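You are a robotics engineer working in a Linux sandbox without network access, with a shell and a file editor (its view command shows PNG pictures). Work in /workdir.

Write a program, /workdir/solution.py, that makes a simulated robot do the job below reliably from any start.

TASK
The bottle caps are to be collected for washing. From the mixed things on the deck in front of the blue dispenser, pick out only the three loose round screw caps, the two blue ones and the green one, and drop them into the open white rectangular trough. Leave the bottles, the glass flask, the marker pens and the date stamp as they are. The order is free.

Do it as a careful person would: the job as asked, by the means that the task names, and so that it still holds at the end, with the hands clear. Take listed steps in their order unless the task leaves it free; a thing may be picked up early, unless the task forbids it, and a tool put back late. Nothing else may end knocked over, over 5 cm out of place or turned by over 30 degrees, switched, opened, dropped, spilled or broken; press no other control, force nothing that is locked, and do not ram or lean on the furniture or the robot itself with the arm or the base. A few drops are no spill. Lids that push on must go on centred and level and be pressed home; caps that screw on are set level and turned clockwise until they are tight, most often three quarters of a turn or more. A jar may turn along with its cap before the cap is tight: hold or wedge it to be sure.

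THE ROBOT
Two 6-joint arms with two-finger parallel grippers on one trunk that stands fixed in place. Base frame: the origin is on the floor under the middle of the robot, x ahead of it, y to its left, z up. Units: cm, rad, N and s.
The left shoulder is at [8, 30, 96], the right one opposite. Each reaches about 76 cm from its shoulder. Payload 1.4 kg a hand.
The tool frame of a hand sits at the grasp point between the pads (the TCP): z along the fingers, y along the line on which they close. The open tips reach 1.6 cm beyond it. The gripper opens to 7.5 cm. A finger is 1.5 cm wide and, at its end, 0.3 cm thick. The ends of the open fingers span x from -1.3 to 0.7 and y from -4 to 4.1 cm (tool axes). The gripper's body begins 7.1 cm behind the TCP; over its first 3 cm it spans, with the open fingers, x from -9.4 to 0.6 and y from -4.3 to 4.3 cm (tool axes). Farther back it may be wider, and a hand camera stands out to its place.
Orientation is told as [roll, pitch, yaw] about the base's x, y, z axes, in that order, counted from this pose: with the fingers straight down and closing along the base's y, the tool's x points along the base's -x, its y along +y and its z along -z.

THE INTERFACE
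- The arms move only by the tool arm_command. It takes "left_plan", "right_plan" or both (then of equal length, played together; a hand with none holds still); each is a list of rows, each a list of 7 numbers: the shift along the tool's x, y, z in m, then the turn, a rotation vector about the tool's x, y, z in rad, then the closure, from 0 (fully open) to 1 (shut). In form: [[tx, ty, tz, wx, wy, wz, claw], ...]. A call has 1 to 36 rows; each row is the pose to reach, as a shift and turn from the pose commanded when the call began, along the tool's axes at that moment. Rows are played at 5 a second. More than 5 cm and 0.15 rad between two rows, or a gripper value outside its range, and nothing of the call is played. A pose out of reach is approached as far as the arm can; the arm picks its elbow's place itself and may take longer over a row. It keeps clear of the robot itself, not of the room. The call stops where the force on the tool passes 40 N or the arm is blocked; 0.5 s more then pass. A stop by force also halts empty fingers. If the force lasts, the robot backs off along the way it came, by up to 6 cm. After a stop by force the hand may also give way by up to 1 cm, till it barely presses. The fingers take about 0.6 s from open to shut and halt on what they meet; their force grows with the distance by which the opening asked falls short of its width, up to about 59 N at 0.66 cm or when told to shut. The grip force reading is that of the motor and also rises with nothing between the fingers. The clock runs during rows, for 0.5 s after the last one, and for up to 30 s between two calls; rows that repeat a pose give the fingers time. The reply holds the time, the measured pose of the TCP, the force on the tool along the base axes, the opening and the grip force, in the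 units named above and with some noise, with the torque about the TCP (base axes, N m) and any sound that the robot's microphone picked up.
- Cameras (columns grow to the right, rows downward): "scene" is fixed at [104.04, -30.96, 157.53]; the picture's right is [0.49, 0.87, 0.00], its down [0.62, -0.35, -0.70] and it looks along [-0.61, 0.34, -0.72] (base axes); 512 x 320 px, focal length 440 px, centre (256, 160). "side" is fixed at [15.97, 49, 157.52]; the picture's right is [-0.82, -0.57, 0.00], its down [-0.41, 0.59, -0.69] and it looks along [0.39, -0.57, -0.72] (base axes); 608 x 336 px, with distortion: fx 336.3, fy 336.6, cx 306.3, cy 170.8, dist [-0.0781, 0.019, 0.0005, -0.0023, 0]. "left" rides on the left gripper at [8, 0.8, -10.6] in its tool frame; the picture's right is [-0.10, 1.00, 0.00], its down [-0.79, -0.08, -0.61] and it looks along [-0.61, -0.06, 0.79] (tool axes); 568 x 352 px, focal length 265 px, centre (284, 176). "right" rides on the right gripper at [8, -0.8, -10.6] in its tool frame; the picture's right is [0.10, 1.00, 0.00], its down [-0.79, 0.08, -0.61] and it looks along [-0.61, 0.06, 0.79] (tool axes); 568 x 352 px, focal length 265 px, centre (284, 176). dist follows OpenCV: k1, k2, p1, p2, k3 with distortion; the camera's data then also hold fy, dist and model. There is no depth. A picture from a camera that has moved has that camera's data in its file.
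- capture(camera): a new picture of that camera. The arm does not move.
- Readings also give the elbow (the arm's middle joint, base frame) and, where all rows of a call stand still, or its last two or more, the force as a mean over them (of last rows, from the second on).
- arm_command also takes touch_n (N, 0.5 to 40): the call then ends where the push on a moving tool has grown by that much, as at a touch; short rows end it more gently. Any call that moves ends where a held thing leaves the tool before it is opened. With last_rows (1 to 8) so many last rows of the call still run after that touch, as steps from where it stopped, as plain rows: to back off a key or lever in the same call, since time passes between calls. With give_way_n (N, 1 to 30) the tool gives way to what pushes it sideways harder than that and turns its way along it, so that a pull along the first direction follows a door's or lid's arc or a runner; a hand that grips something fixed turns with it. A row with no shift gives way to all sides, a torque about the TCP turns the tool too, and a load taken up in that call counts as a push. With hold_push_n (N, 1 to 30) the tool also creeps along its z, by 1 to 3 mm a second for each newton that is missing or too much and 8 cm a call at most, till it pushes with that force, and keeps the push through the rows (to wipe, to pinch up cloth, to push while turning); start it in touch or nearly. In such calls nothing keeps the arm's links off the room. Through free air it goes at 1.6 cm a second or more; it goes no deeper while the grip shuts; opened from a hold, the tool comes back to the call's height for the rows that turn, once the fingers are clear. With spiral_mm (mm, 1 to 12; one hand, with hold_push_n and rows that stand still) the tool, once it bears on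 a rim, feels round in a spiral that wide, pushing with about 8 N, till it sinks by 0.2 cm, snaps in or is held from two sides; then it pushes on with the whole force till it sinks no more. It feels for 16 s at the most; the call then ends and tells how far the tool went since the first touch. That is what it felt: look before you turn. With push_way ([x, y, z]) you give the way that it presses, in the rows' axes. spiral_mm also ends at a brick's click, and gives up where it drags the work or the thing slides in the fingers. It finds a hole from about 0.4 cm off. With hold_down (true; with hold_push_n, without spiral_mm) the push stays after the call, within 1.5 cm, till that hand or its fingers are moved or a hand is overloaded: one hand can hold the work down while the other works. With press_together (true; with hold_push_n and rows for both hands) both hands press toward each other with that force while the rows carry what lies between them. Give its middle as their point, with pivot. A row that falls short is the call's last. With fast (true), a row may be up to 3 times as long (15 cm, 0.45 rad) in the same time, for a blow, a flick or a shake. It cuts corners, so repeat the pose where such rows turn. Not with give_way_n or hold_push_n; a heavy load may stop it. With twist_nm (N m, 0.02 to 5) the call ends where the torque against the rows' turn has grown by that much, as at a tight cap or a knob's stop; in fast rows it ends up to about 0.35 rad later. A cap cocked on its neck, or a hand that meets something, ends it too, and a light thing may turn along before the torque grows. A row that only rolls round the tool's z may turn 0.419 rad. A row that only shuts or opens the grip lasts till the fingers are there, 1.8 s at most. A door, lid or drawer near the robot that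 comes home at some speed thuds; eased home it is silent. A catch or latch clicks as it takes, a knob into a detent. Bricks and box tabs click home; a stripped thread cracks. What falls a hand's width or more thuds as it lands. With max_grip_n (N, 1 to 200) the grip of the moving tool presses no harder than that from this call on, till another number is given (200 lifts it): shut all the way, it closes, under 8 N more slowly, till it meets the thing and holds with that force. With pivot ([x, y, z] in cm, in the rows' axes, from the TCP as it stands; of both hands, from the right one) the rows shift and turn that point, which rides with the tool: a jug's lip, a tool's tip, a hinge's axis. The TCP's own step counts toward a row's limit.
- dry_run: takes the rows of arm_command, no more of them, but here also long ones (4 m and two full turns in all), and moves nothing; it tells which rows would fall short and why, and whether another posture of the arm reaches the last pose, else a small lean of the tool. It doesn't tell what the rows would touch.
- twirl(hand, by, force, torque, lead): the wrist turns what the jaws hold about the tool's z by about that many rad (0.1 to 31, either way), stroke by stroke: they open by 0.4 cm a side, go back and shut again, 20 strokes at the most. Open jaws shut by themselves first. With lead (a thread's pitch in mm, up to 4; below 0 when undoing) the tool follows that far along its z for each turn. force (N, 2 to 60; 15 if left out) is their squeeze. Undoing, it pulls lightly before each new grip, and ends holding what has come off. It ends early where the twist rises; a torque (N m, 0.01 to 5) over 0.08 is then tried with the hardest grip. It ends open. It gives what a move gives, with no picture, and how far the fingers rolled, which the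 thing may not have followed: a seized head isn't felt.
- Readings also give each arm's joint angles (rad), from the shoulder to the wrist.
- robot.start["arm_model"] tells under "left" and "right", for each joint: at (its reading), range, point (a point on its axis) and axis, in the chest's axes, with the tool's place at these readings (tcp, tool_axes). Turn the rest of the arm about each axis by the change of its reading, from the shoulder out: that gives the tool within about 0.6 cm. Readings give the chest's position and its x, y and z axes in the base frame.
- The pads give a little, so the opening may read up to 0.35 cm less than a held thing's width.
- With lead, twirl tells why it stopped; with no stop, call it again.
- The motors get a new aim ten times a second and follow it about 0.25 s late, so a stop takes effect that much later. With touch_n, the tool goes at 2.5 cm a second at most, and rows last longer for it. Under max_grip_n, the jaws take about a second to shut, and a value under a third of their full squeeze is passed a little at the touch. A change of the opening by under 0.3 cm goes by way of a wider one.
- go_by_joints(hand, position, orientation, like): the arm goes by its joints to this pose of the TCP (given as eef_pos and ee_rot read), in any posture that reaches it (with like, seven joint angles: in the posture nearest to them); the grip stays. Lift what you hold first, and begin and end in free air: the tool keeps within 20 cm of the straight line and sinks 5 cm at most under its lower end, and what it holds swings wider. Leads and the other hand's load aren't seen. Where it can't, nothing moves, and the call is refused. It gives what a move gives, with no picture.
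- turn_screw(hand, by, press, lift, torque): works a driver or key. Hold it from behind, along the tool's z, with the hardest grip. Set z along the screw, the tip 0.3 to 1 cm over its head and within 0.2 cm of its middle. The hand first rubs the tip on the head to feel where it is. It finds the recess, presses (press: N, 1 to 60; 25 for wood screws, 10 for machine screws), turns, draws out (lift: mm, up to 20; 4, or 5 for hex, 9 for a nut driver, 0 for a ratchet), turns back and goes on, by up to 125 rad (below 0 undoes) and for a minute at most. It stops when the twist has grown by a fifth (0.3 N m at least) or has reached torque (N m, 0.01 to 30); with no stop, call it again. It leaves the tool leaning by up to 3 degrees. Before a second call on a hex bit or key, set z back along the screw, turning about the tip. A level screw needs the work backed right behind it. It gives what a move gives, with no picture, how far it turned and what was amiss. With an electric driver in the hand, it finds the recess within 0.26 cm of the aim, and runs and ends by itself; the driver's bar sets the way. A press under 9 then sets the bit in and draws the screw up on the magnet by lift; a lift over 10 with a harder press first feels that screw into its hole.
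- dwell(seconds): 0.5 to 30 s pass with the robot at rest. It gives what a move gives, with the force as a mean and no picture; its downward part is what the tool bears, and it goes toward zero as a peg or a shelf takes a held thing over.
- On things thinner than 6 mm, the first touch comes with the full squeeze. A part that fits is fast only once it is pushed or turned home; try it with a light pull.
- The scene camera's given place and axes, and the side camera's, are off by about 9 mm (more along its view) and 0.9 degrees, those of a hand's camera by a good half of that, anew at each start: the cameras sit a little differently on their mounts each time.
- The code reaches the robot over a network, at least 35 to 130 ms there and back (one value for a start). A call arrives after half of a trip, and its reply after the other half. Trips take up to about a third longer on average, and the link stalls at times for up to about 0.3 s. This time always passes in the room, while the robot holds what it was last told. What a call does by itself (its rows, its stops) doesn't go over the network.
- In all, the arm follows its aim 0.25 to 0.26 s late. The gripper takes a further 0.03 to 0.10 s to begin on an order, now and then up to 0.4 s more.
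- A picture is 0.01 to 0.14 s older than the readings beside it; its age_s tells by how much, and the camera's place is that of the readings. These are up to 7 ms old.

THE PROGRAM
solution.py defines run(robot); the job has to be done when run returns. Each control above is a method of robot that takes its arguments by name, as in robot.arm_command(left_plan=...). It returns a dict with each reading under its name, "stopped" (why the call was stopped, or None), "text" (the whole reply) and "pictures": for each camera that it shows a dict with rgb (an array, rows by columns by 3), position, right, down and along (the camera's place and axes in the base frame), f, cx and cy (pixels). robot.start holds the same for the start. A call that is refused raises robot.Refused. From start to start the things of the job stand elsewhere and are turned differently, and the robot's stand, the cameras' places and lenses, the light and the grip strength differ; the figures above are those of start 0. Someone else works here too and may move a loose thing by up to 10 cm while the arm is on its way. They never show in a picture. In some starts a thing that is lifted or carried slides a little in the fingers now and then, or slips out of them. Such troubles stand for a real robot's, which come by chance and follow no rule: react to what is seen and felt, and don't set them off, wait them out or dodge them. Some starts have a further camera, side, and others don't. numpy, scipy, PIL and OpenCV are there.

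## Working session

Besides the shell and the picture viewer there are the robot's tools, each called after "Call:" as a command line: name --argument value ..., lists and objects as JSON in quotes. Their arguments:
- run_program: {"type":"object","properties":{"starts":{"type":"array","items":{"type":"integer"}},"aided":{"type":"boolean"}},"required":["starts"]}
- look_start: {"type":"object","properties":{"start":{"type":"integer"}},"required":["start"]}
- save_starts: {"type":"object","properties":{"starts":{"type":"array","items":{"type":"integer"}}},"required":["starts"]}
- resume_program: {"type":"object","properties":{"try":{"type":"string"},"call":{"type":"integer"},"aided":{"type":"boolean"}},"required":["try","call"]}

Start 0 reads:
t: 0.0
left_eef_pos: [39.93, 30.32, 88.47]
left_ee_rot: [0.007, -0.009, 0.0]
left_ft_force: [-0.3, -0.1, 0.0]
left_wrist_torque: [0.01, 0.04, 0.0]
left_grip_width: 7.52
left_finger_force: 0.1
left_joint angles: [-0.005, 0.468, 0.0, 1.627, 1.038, 1.578, -0.005]
left_elbow: [19.93, 30.04, 119.49]
right_eef_pos: [39.72, -29.89, 88.44]
right_ee_rot: [-0.005, 0.0, 0.009]
right_ft_force: [-0.9, -0.2, 0.3]
right_wrist_torque: [0.0, -0.01, 0.02]
right_grip_width: 7.52
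right_finger_force: 0.1
right_joint angles: [0.005, 0.468, 0.0, 1.628, 1.044, 1.576, -0.003]
right_elbow: [19.94, -29.74, 119.46]
chest position: [-0.01, 0.0, 96.0]
chest axes: [[1.0, 0.0, 0.0], [0.0, 1.0, 0.0], [0.0, 0.0, 1.0]]
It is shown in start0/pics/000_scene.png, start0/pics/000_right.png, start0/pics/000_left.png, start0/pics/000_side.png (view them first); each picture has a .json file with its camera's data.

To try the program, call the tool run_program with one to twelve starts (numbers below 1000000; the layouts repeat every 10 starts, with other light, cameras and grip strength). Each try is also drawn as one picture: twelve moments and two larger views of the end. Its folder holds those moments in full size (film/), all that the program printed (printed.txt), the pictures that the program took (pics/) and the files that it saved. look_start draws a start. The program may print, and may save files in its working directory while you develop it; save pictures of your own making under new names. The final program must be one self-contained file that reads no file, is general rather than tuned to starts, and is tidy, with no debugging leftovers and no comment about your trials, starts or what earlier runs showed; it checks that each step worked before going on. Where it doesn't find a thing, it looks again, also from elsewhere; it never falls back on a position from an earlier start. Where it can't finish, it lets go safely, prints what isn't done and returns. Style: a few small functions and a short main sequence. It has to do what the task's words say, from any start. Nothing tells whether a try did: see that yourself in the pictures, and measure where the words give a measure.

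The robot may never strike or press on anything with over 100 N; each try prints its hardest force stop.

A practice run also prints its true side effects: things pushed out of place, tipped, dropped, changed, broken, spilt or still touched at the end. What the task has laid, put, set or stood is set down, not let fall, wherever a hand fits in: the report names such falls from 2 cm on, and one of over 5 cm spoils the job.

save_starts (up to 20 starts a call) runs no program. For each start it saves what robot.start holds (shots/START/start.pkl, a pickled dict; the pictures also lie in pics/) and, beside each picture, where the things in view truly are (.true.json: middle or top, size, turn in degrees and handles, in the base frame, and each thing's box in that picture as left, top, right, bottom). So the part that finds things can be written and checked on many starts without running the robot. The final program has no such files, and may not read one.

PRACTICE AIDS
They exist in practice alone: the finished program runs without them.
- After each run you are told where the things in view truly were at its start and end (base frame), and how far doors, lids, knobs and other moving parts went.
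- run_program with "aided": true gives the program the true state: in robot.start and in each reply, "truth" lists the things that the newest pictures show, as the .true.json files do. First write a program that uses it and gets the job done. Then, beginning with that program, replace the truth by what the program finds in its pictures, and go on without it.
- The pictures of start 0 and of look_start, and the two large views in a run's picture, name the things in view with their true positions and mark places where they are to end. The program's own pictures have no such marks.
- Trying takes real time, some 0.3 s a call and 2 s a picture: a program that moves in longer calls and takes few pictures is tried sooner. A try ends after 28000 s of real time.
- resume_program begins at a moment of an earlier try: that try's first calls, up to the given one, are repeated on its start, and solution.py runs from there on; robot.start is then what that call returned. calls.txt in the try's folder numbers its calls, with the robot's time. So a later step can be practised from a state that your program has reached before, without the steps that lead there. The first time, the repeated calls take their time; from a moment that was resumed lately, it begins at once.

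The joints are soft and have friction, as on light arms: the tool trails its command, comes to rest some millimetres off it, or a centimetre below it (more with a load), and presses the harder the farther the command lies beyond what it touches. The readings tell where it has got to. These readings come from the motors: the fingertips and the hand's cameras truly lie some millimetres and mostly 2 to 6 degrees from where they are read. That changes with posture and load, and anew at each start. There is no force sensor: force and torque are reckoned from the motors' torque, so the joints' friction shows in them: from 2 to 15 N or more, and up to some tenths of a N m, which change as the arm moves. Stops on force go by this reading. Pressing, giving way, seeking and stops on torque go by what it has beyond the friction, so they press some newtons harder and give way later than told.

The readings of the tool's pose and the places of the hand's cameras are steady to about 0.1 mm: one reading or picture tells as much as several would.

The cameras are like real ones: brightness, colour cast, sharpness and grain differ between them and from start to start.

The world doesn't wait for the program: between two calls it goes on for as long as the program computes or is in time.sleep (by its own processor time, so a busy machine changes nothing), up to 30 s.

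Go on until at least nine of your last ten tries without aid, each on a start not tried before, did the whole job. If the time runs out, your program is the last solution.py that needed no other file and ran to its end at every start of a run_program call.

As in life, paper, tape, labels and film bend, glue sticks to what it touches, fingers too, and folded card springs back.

```bash
cd /workdir; ls -laR . | head -50; cat start0/pics/*.json; nproc; free -g; python3 -V; pip list 2>/dev/null
```

```text
.:
total 16
drwxr-xr-x  4 agent agent 4096 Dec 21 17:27 .
drwxr-xr-x 22 root  root  4096 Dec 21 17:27 ..
drwxr-xr-x  2 agent agent 4096 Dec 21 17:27 pics
drwxr-xr-x  3 agent agent 4096 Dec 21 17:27 start0

./pics:
total 8
drwxr-xr-x 2 agent agent 4096 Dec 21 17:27 .
drwxr-xr-x 4 agent agent 4096 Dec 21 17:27 ..

./start0:
total 12
drwxr-xr-x 3 agent agent 4096 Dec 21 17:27 .
drwxr-xr-x 4 agent agent 4096 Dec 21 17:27 ..
drwxr-xr-x 2 agent agent 4096 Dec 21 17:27 pics

./start0/pics:
total 1004
drwxr-xr-x 2 agent agent   4096 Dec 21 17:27 .
drwxr-xr-x 3 agent agent   4096 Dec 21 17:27 ..
-rw-r--r-- 1 agent agent    195 Jan  1  1970 000_left.json
-rw-r--r-- 1 agent agent 228936 Jan  1  1970 000_left.png
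-rw-r--r-- 1 agent agent    196 Jan  1  1970 000_right.json
-rw-r--r-- 1 agent agent 235532 Jan  1  1970 000_right.png
-rw-r--r-- 1 agent agent    197 Jan  1  1970 000_scene.json
-rw-r--r-- 1 agent agent 233336 Jan  1  1970 000_scene.png
-rw-r--r-- 1 agent agent    274 Jan  1  1970 000_side.json
-rw-r--r-- 1 agent agent 300785 Jan  1  1970 000_side.png
{"position": [31.87, 31.0, 98.99], "right": [0.0974, 0.9952, 0.0094], "down": [0.7812, -0.0822, 0.6188], "along": [0.6166, -0.0529, -0.7855], "f": 264.7, "cx": 284.0, "cy": 176.0, "age_s": 0.018}{"position": [31.76, -30.76, 99.05], "right": [-0.1065, 0.9943, -0.0041], "down": [0.7856, 0.0866, 0.6127], "along": [0.6095, 0.062, -0.7904], "f": 264.7, "cx": 284.0, "cy": 176.0, "age_s": 0.044}{"position": [104.04, -30.96, 157.53], "right": [0.4917, 0.8708, 0.0], "down": [0.6248, -0.3528, -0.6966], "along": [-0.6065, 0.3425, -0.7175], "f": 439.6, "cx": 256.0, "cy": 160.0, "age_s": 0.051}{"position": [15.97, 49.0, 157.52], "right": [-0.8217, -0.5699, 0.0], "down": [-0.4116, 0.5935, -0.6916], "along": [0.3942, -0.5683, -0.7223], "f": 336.3, "cx": 306.3, "cy": 170.8, "fy": 336.6, "dist": [-0.0781, 0.019, 0.0005, -0.0023, 0], "model": "radial", "age_s": 0.023}2
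               total        used        free      shared  buff/cache   available
Mem:               3           0           3           0           0           3
Swap:              0           0           0
Python 3.13.15
```

View /workdir/start0/pics/000_scene.png

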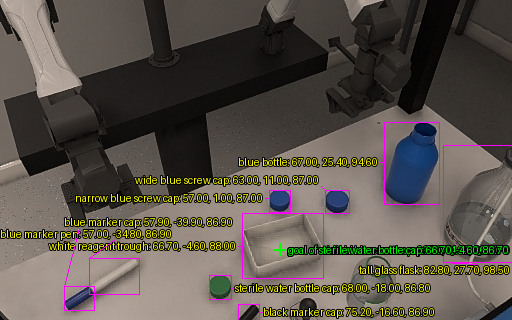

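View /workdir/start0/pics/000_right.png

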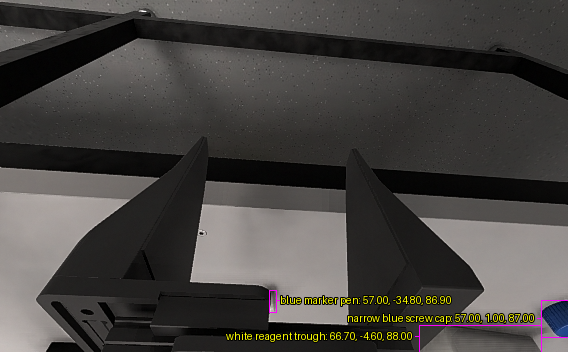

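View /workdir/start0/pics/000_left.png

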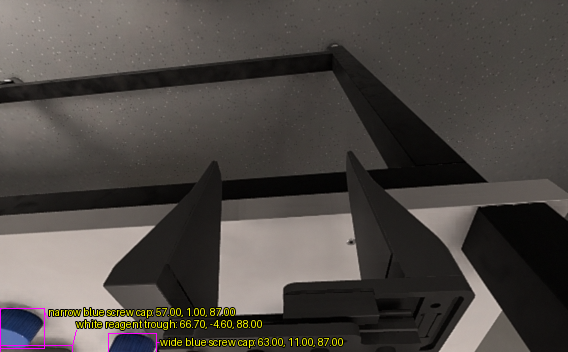

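View /workdir/start0/pics/000_side.png

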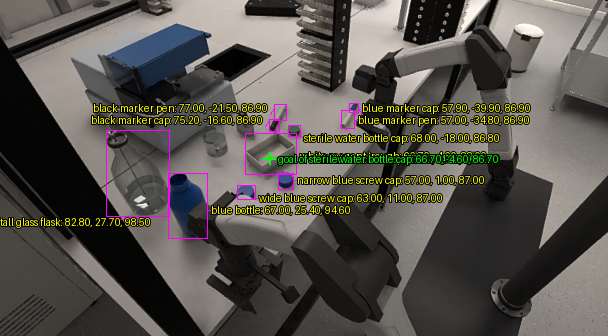

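Call:
save_starts --starts '[0,1,2,3,4,5,6,7,8,9,10,11,12,13,14,15,16,17,18,19]'

```text
shots/0: start.pkl, pics/000_scene.true.json, pics/000_right.true.json, pics/000_left.true.json, pics/000_side.true.json
shots/1: start.pkl, pics/000_scene.true.json, pics/000_right.true.json, pics/000_left.true.json, pics/000_side.true.json
shots/2: start.pkl, pics/000_scene.true.json, pics/000_right.true.json, pics/000_left.true.json, pics/000_side.true.json
shots/3: start.pkl, pics/000_scene.true.json, pics/000_right.true.json, pics/000_left.true.json, pics/000_side.true.json
shots/4: start.pkl, pics/000_scene.true.json, pics/000_right.true.json, pics/000_left.true.json, pics/000_side.true.json
shots/5: start.pkl, pics/000_scene.true.json, pics/000_right.true.json, pics/000_left.true.json, pics/000_side.true.json
shots/6: start.pkl, pics/000_scene.true.json, pics/000_right.true.json, pics/000_left.true.json, pics/000_side.true.json
shots/7: start.pkl, pics/000_scene.true.json, pics/000_right.true.json, pics/000_left.true.json, pics/000_side.true.json
shots/8: start.pkl, pics/000_scene.true.json, pics/000_right.true.json, pics/000_left.true.json, pics/000_side.true.json
shots/9: start.pkl, pics/000_scene.true.json, pics/000_right.true.json, pics/000_left.true.json, pics/000_side.true.json
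shots/10: start.pkl, pics/000_scene.true.json, pics/000_right.true.json, pics/000_left.true.json, pics/000_side.true.json
shots/11: start.pkl, pics/000_scene.true.json, pics/000_right.true.json, pics/000_left.true.json, pics/000_side.true.json
shots/12: start.pkl, pics/000_scene.true.json, pics/000_right.true.json, pics/000_left.true.json, pics/000_side.true.json
shots/13: start.pkl, pics/000_scene.true.json, pics/000_right.true.json, pics/000_left.true.json, pics/000_side.true.json
shots/14: start.pkl, pics/000_scene.true.json, pics/000_right.true.json, pics/000_left.true.json, pics/000_side.true.json
shots/15: start.pkl, pics/000_scene.true.json, pics/000_right.true.json, pics/000_left.true.json, pics/000_side.true.json
shots/16: start.pkl, pics/000_scene.true.json, pics/000_right.true.json, pics/000_left.true.json, pics/000_side.true.json
shots/17: start.pkl, pics/000_scene.true.json, pics/000_right.true.json, pics/000_left.true.json, pics/000_side.true.json
shots/18: start.pkl, pics/000_scene.true.json, pics/000_right.true.json, pics/000_left.true.json, pics/000_side.true.json
shots/19: start.pkl, pics/000_scene.true.json, pics/000_right.true.json, pics/000_left.true.json, pics/000_side.true.json
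```

```bash
cd /workdir; ls -R shots | head -40; python3 -c "
import numpy, scipy, PIL, cv2; print(numpy.__version__, scipy.__version__, PIL.__version__, cv2.__version__)"; python3 -c "import torch" ; python3 -c "import sklearn"; python3 -c "import matplotlib"; which gcc g++
```

```text
shots:
0
1
10
11
12
13
14
15
16
17
18
19
2
3
4
5
6
7
8
9

shots/0:
pics
start.pkl

shots/0/pics:
000_left.json
000_left.png
000_left.true.json
000_right.json
000_right.png
000_right.true.json
000_scene.json
000_scene.png
000_scene.true.json
000_side.json
000_side.png
000_side.true.json

2.3.5 1.16.1 12.3.0 4.12.0Traceback (most recent call last):
  File "<string>", line 1, in <module>
    import torch
ModuleNotFoundError: No module named 'torch'
Traceback (most recent call last):
  File "<string>", line 1, in <module>
    import sklearn
ModuleNotFoundError: No module named 'sklearn'
Traceback (most recent call last):
  File "<string>", line 1, in <module>
    import matplotlib
ModuleNotFoundError: No module named 'matplotlib'
which: no gcc in (/usr/local/sbin:/usr/local/bin:/usr/sbin:/usr/bin:/sbin:/bin)
which: no g++ in (/usr/local/sbin:/usr/local/bin:/usr/sbin:/usr/bin:/sbin:/bin)
```

```bash
cd /workdir; python3 -c "
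import pickle, json
s=pickle.load(open('shots/0/start.pkl','rb'))
for k,v in s.items():
    if k!='pictures': print(k, ':', v)
for k,v in s['pictures'].items(): print(k, {a:(b if a!='rgb' else b.shape) for a,b in v.items()})
"; cat shots/0/pics/000_scene.true.json; echo;  cat shots/0/pics/000_side.true.json
```

```text
stopped : None
text : t: 0.0
left_eef_pos: [39.93, 30.32, 88.47]
left_ee_rot: [0.007, -0.009, 0.0]
left_ft_force: [-0.3, -0.1, 0.0]
left_wrist_torque: [0.01, 0.04, 0.0]
left_grip_width: 7.52
left_finger_force: 0.1
left_joint angles: [-0.005, 0.468, 0.0, 1.627, 1.038, 1.578, -0.005]
left_elbow: [19.93, 30.04, 119.49]
right_eef_pos: [39.72, -29.89, 88.44]
right_ee_rot: [-0.005, 0.0, 0.009]
right_ft_force: [-0.9, -0.2, 0.3]
right_wrist_torque: [0.0, -0.01, 0.02]
right_grip_width: 7.52
right_finger_force: 0.1
right_joint angles: [0.005, 0.468, 0.0, 1.628, 1.044, 1.576, -0.003]
right_elbow: [19.94, -29.74, 119.46]
chest position: [-0.01, 0.0, 96.0]
chest axes: [[1.0, 0.0, 0.0], [0.0, 1.0, 0.0], [0.0, 0.0, 1.0]]
t : 0.0
left_eef_pos : [39.93, 30.32, 88.47]
left_ee_rot : [0.007, -0.009, 0.0]
left_ft_force : [-0.3, -0.1, 0.0]
left_wrist_torque : [0.01, 0.04, 0.0]
left_grip_width : 7.52
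left_finger_force : 0.1
left_joint angles : [-0.005, 0.468, 0.0, 1.627, 1.038, 1.578, -0.005]
left_elbow : [19.93, 30.04, 119.49]
right_eef_pos : [39.72, -29.89, 88.44]
right_ee_rot : [-0.005, 0.0, 0.009]
right_ft_force : [-0.9, -0.2, 0.3]
right_wrist_torque : [0.0, -0.01, 0.02]
right_grip_width : 7.52
right_finger_force : 0.1
right_joint angles : [0.005, 0.468, 0.0, 1.628, 1.044, 1.576, -0.003]
right_elbow : [19.94, -29.74, 119.46]
chest position : [-0.01, 0.0, 96.0]
chest axes : [[1.0, 0.0, 0.0], [0.0, 1.0, 0.0], [0.0, 0.0, 1.0]]
arm_model : {'left': {'at': [-0.00524, 0.46722, 0.0, 1.62717, 1.03812, 1.57848, -0.00471], 'range': [[-2.58309, 3.01942], [-1.53589, 2.05949], [0.0, 0.0], [0.03491, 3.05433], [-1.53589, 1.53589], [0.03491, 3.10669], [-2.05949, 2.05949]], 'point': [[6.0, 30.0, -4.09], [8.0, 30.01, 0.0], [8.0, 30.01, 0.0], [19.89, 30.07, 23.57], [44.11, 30.19, 16.52], [48.13, 30.22, 9.15], [44.21, 30.23, 5.59]], 'axis': [[0.0, 0.0, -1.0], [-0.0052, 1.0, 0.0], [0.0, 0.0, 0.0], [-0.0052, 1.0, 0.0], [-0.0052, 1.0, 0.0], [0.9999, 0.0052, 0.0091], [-0.0091, -0.0078, 0.9999]], 'slides': [False, False, False, False, False, False, False], 'tcp': [39.93, 30.32, -7.55], 'tool_axes': [[-1.0, -0.0005, -0.0091], [-0.0006, 1.0, 0.0078], [0.0091, 0.0078, -0.9999]]}, 'right': {'at': [0.00559, 0.4681, 0.0, 1.62839, 1.04423, 1.57603, -0.00367], 'range': [[-2.58309, 3.01942], [-1.53589, 2.05949], [0.0, 0.0], [0.03491, 3.05433], [-1.53589, 1.53589], [0.03491, 3.10669], [-2.05949, 2.05949]], 'point': [[6.0, -30.0, -4.09], [8.0, -29.99, 0.0], [8.0, -29.99, 0.0], [19.91, -29.92, 23.56], [44.11, -29.78, 16.46], [48.07, -29.76, 9.06], [44.12, -29.8, 5.53]], 'axis': [[0.0, 0.0, 1.0], [-0.0056, 1.0, 0.0], [0.0, 0.0, 0.0], [-0.0056, 1.0, 0.0], [-0.0056, 1.0, 0.0], [-1.0, -0.0056, -0.0009],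 [0.0009, -0.0052, -1.0]], 'slides': [False, False, False, False, False, False, False], 'tcp': [39.73, -29.91, -7.58], 'tool_axes': [[-1.0, -0.0093, -0.0009], [-0.0093, 0.9999, -0.0052], [0.0009, -0.0052, -1.0]]}}
scene {'position': array([104.04, -30.96, 157.53]), 'right': array([0.4917, 0.8708, 0.    ]), 'down': array([ 0.6248, -0.3528, -0.6966]), 'along': array([-0.6065,  0.3425, -0.7175]), 'f': 439.6, 'cx': 256.0, 'cy': 160.0, 'age_s': 0.051, 'rgb': (320, 512, 3)}
right {'position': array([ 31.76, -30.76,  99.05]), 'right': array([-0.1065,  0.9943, -0.0041]), 'down': array([0.7856, 0.0866, 0.6127]), 'along': array([ 0.6095,  0.062 , -0.7904]), 'f': 264.7, 'cx': 284.0, 'cy': 176.0, 'age_s': 0.044, 'rgb': (352, 568, 3)}
left {'position': array([31.87, 31.  , 98.99]), 'right': array([0.0974, 0.9952, 0.0094]), 'down': array([ 0.7812, -0.0822,  0.6188]), 'along': array([ 0.6166, -0.0529, -0.7855]), 'f': 264.7, 'cx': 284.0, 'cy': 176.0, 'age_s': 0.018, 'rgb': (352, 568, 3)}
side {'position': array([ 15.97,  49.  , 157.52]), 'right': array([-0.8217, -0.5699,  0.    ]), 'down': array([-0.4116,  0.5935, -0.6916]), 'along': array([ 0.3942, -0.5683, -0.7223]), 'f': 336.3, 'cx': 306.3, 'cy': 170.8, 'fy': 336.6, 'dist': array([-0.0781,  0.019 ,  0.0005, -0.0023,  0.    ]), 'model': 'radial', 'age_s': 0.023, 'rgb': (336, 608, 3)}
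{"time_s": 0.0, "things": [{"name": "wide blue screw cap", "centre": [63.0, 11.0, 87.0], "size": [4.6, 4.6, 2.0], "yaw": 0.0, "tilt": 0, "foot_top_z": [86.0, 88.0], "box": [325, 190, 349, 213]}, {"name": "white reagent trough", "centre": [66.7, -4.6, 88.0], "size": [12.7, 8.5, 4.0], "yaw": -101.0, "tilt": 0, "foot_top_z": [86.0, 90.0], "box": [242, 213, 323, 278]}, {"name": "narrow blue screw cap", "centre": [57.0, 1.0, 87.0], "size": [4.2, 4.2, 2.0], "yaw": 0.0, "tilt": 0, "foot_top_z": [86.0, 88.0], "box": [269, 190, 290, 212]}, {"name": "sterile water bottle cap", "centre": [68.0, -18.0, 86.8], "size": [3.8, 3.8, 1.7], "yaw": 0.0, "tilt": 0, "foot_top_z": [86.0, 87.7], "box": [209, 275, 231, 299]}, {"name": "blue marker pen", "centre": [57.0, -34.8, 86.9], "size": [1.8, 1.8, 11.8], "yaw": 10.0, "tilt": 90, "foot_top_z": [85.9, 87.9], "box": [89, 258, 139, 294]}, {"name": "blue marker cap", "centre": [57.9, -39.9, 86.9], "size": [1.8, 1.8, 4.5], "yaw": 10.0, "tilt": 90, "foot_top_z": [85.9, 87.9], "box": [64, 286, 94, 310]}, {"name": "blue bottle", "centre": [67.0, 25.4, 94.6], "size": [8.0, 8.0, 17.3], "yaw": -99.0, "tilt": 0, "foot_top_z": [86.0, 103.3], "box": [384, 122, 439, 204]}, {"name": "black marker cap", "centre": [75.2, -16.6, 86.9], "size": [1.8, 1.8, 4.5], "yaw": 20.0, "tilt": 90, "foot_top_z": [85.9, 87.9], "box": [238, 304, 259, 320]}, {"name": "black marker pen", "centre": [77.0, -21.5, 86.9], "size": [1.8, 1.8, 11.8], "yaw": 20.0, "tilt": 90, "foot_top_z": [85.9, 87.9]}, {"name": "tall glass flask", "centre": [82.8, 27.7, 98.5], "size": [10.8, 10.5, 25.0], "yaw": 0.0, "tilt": 0, "foot_top_z": [86.0, 111.0], "box": [443, 145, 512, 262]}]}
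{"time_s": 0.0, "things": [{"name": "wide blue screw cap", "centre": [63.0, 11.0, 87.0], "size": [4.6, 4.6, 2.0], "yaw": 0.0, "tilt": 0, "foot_top_z": [86.0, 88.0], "box": [237, 185, 255, 199]}, {"name": "white reagent trough", "centre": [66.7, -4.6, 88.0], "size": [12.7, 8.5, 4.0], "yaw": -101.0, "tilt": 0, "foot_top_z": [86.0, 90.0], "box": [245, 133, 296, 174]}, {"name": "narrow blue screw cap", "centre": [57.0, 1.0, 87.0], "size": [4.2, 4.2, 2.0], "yaw": 0.0, "tilt": 0, "foot_top_z": [86.0, 88.0], "box": [278, 173, 293, 189]}, {"name": "sterile water bottle cap", "centre": [68.0, -18.0, 86.8], "size": [3.8, 3.8, 1.7], "yaw": 0.0, "tilt": 0, "foot_top_z": [86.0, 87.7], "box": [288, 125, 300, 136]}, {"name": "blue marker pen", "centre": [57.0, -34.8, 86.9], "size": [1.8, 1.8, 11.8], "yaw": 10.0, "tilt": 90, "foot_top_z": [85.9, 87.9], "box": [341, 110, 354, 128]}, {"name": "blue marker cap", "centre": [57.9, -39.9, 86.9], "size": [1.8, 1.8, 4.5], "yaw": 10.0, "tilt": 90, "foot_top_z": [85.9, 87.9], "box": [349, 103, 358, 112]}, {"name": "blue bottle", "centre": [67.0, 25.4, 94.6], "size": [8.0, 8.0, 17.3], "yaw": -99.0, "tilt": 0, "foot_top_z": [86.0, 103.3], "box": [168, 173, 207, 238]}, {"name": "black marker cap", "centre": [75.2, -16.6, 86.9], "size": [1.8, 1.8, 4.5], "yaw": 20.0, "tilt": 90, "foot_top_z": [85.9, 87.9], "box": [269, 119, 279, 131]}, {"name": "black marker pen", "centre": [77.0, -21.5, 86.9], "size": [1.8, 1.8, 11.8], "yaw": 20.0, "tilt": 90, "foot_top_z": [85.9, 87.9], "box": [274, 104, 286, 120]}, {"name": "tall glass flask", "centre": [82.8, 27.7, 98.5], "size": [10.8, 10.5, 25.0], "yaw": 0.0, "tilt": 0, "foot_top_z": [86.0, 111.0], "box": [106, 130, 169, 216]}]}
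```

```bash
cd /workdir; mkdir -p my; cat > my/mont.py <<'E'
import cv2, numpy as np, sys
def mont(ims, cols, w=None):
    H=max(i.shape[0] for i in ims); W=max(i.shape[1] for i in ims)
    rows=(len(ims)+cols-1)//cols
    out=np.zeros((rows*H, cols*W,3),np.uint8)
    for k,i in enumerate(ims):
        out[(k//cols)*H:(k//cols)*H+i.shape[0], (k%cols)*W:(k%cols)*W+i.shape[1]]=i
    return out
if __name__=='__main__':
    ims=[]
    for p in sys.argv[3:]:
        i=cv2.imread(p); cv2.putText(i,p[-32:],(3,12),0,0.4,(0,255,255),1); ims.append(i)
    cv2.imwrite(sys.argv[1], mont(ims,int(sys.argv[2])))
E
python3 my/mont.py my/a.png 3 shots/{0,1,2,3,4,5,6,7,8,9,10,11}/pics/000_scene.png; python3 my/mont.py my/b.png 3 shots/{0,1,2,3,4,5,6,7,8,9,10,11}/pics/000_side.png
```

```text
(no output)
```

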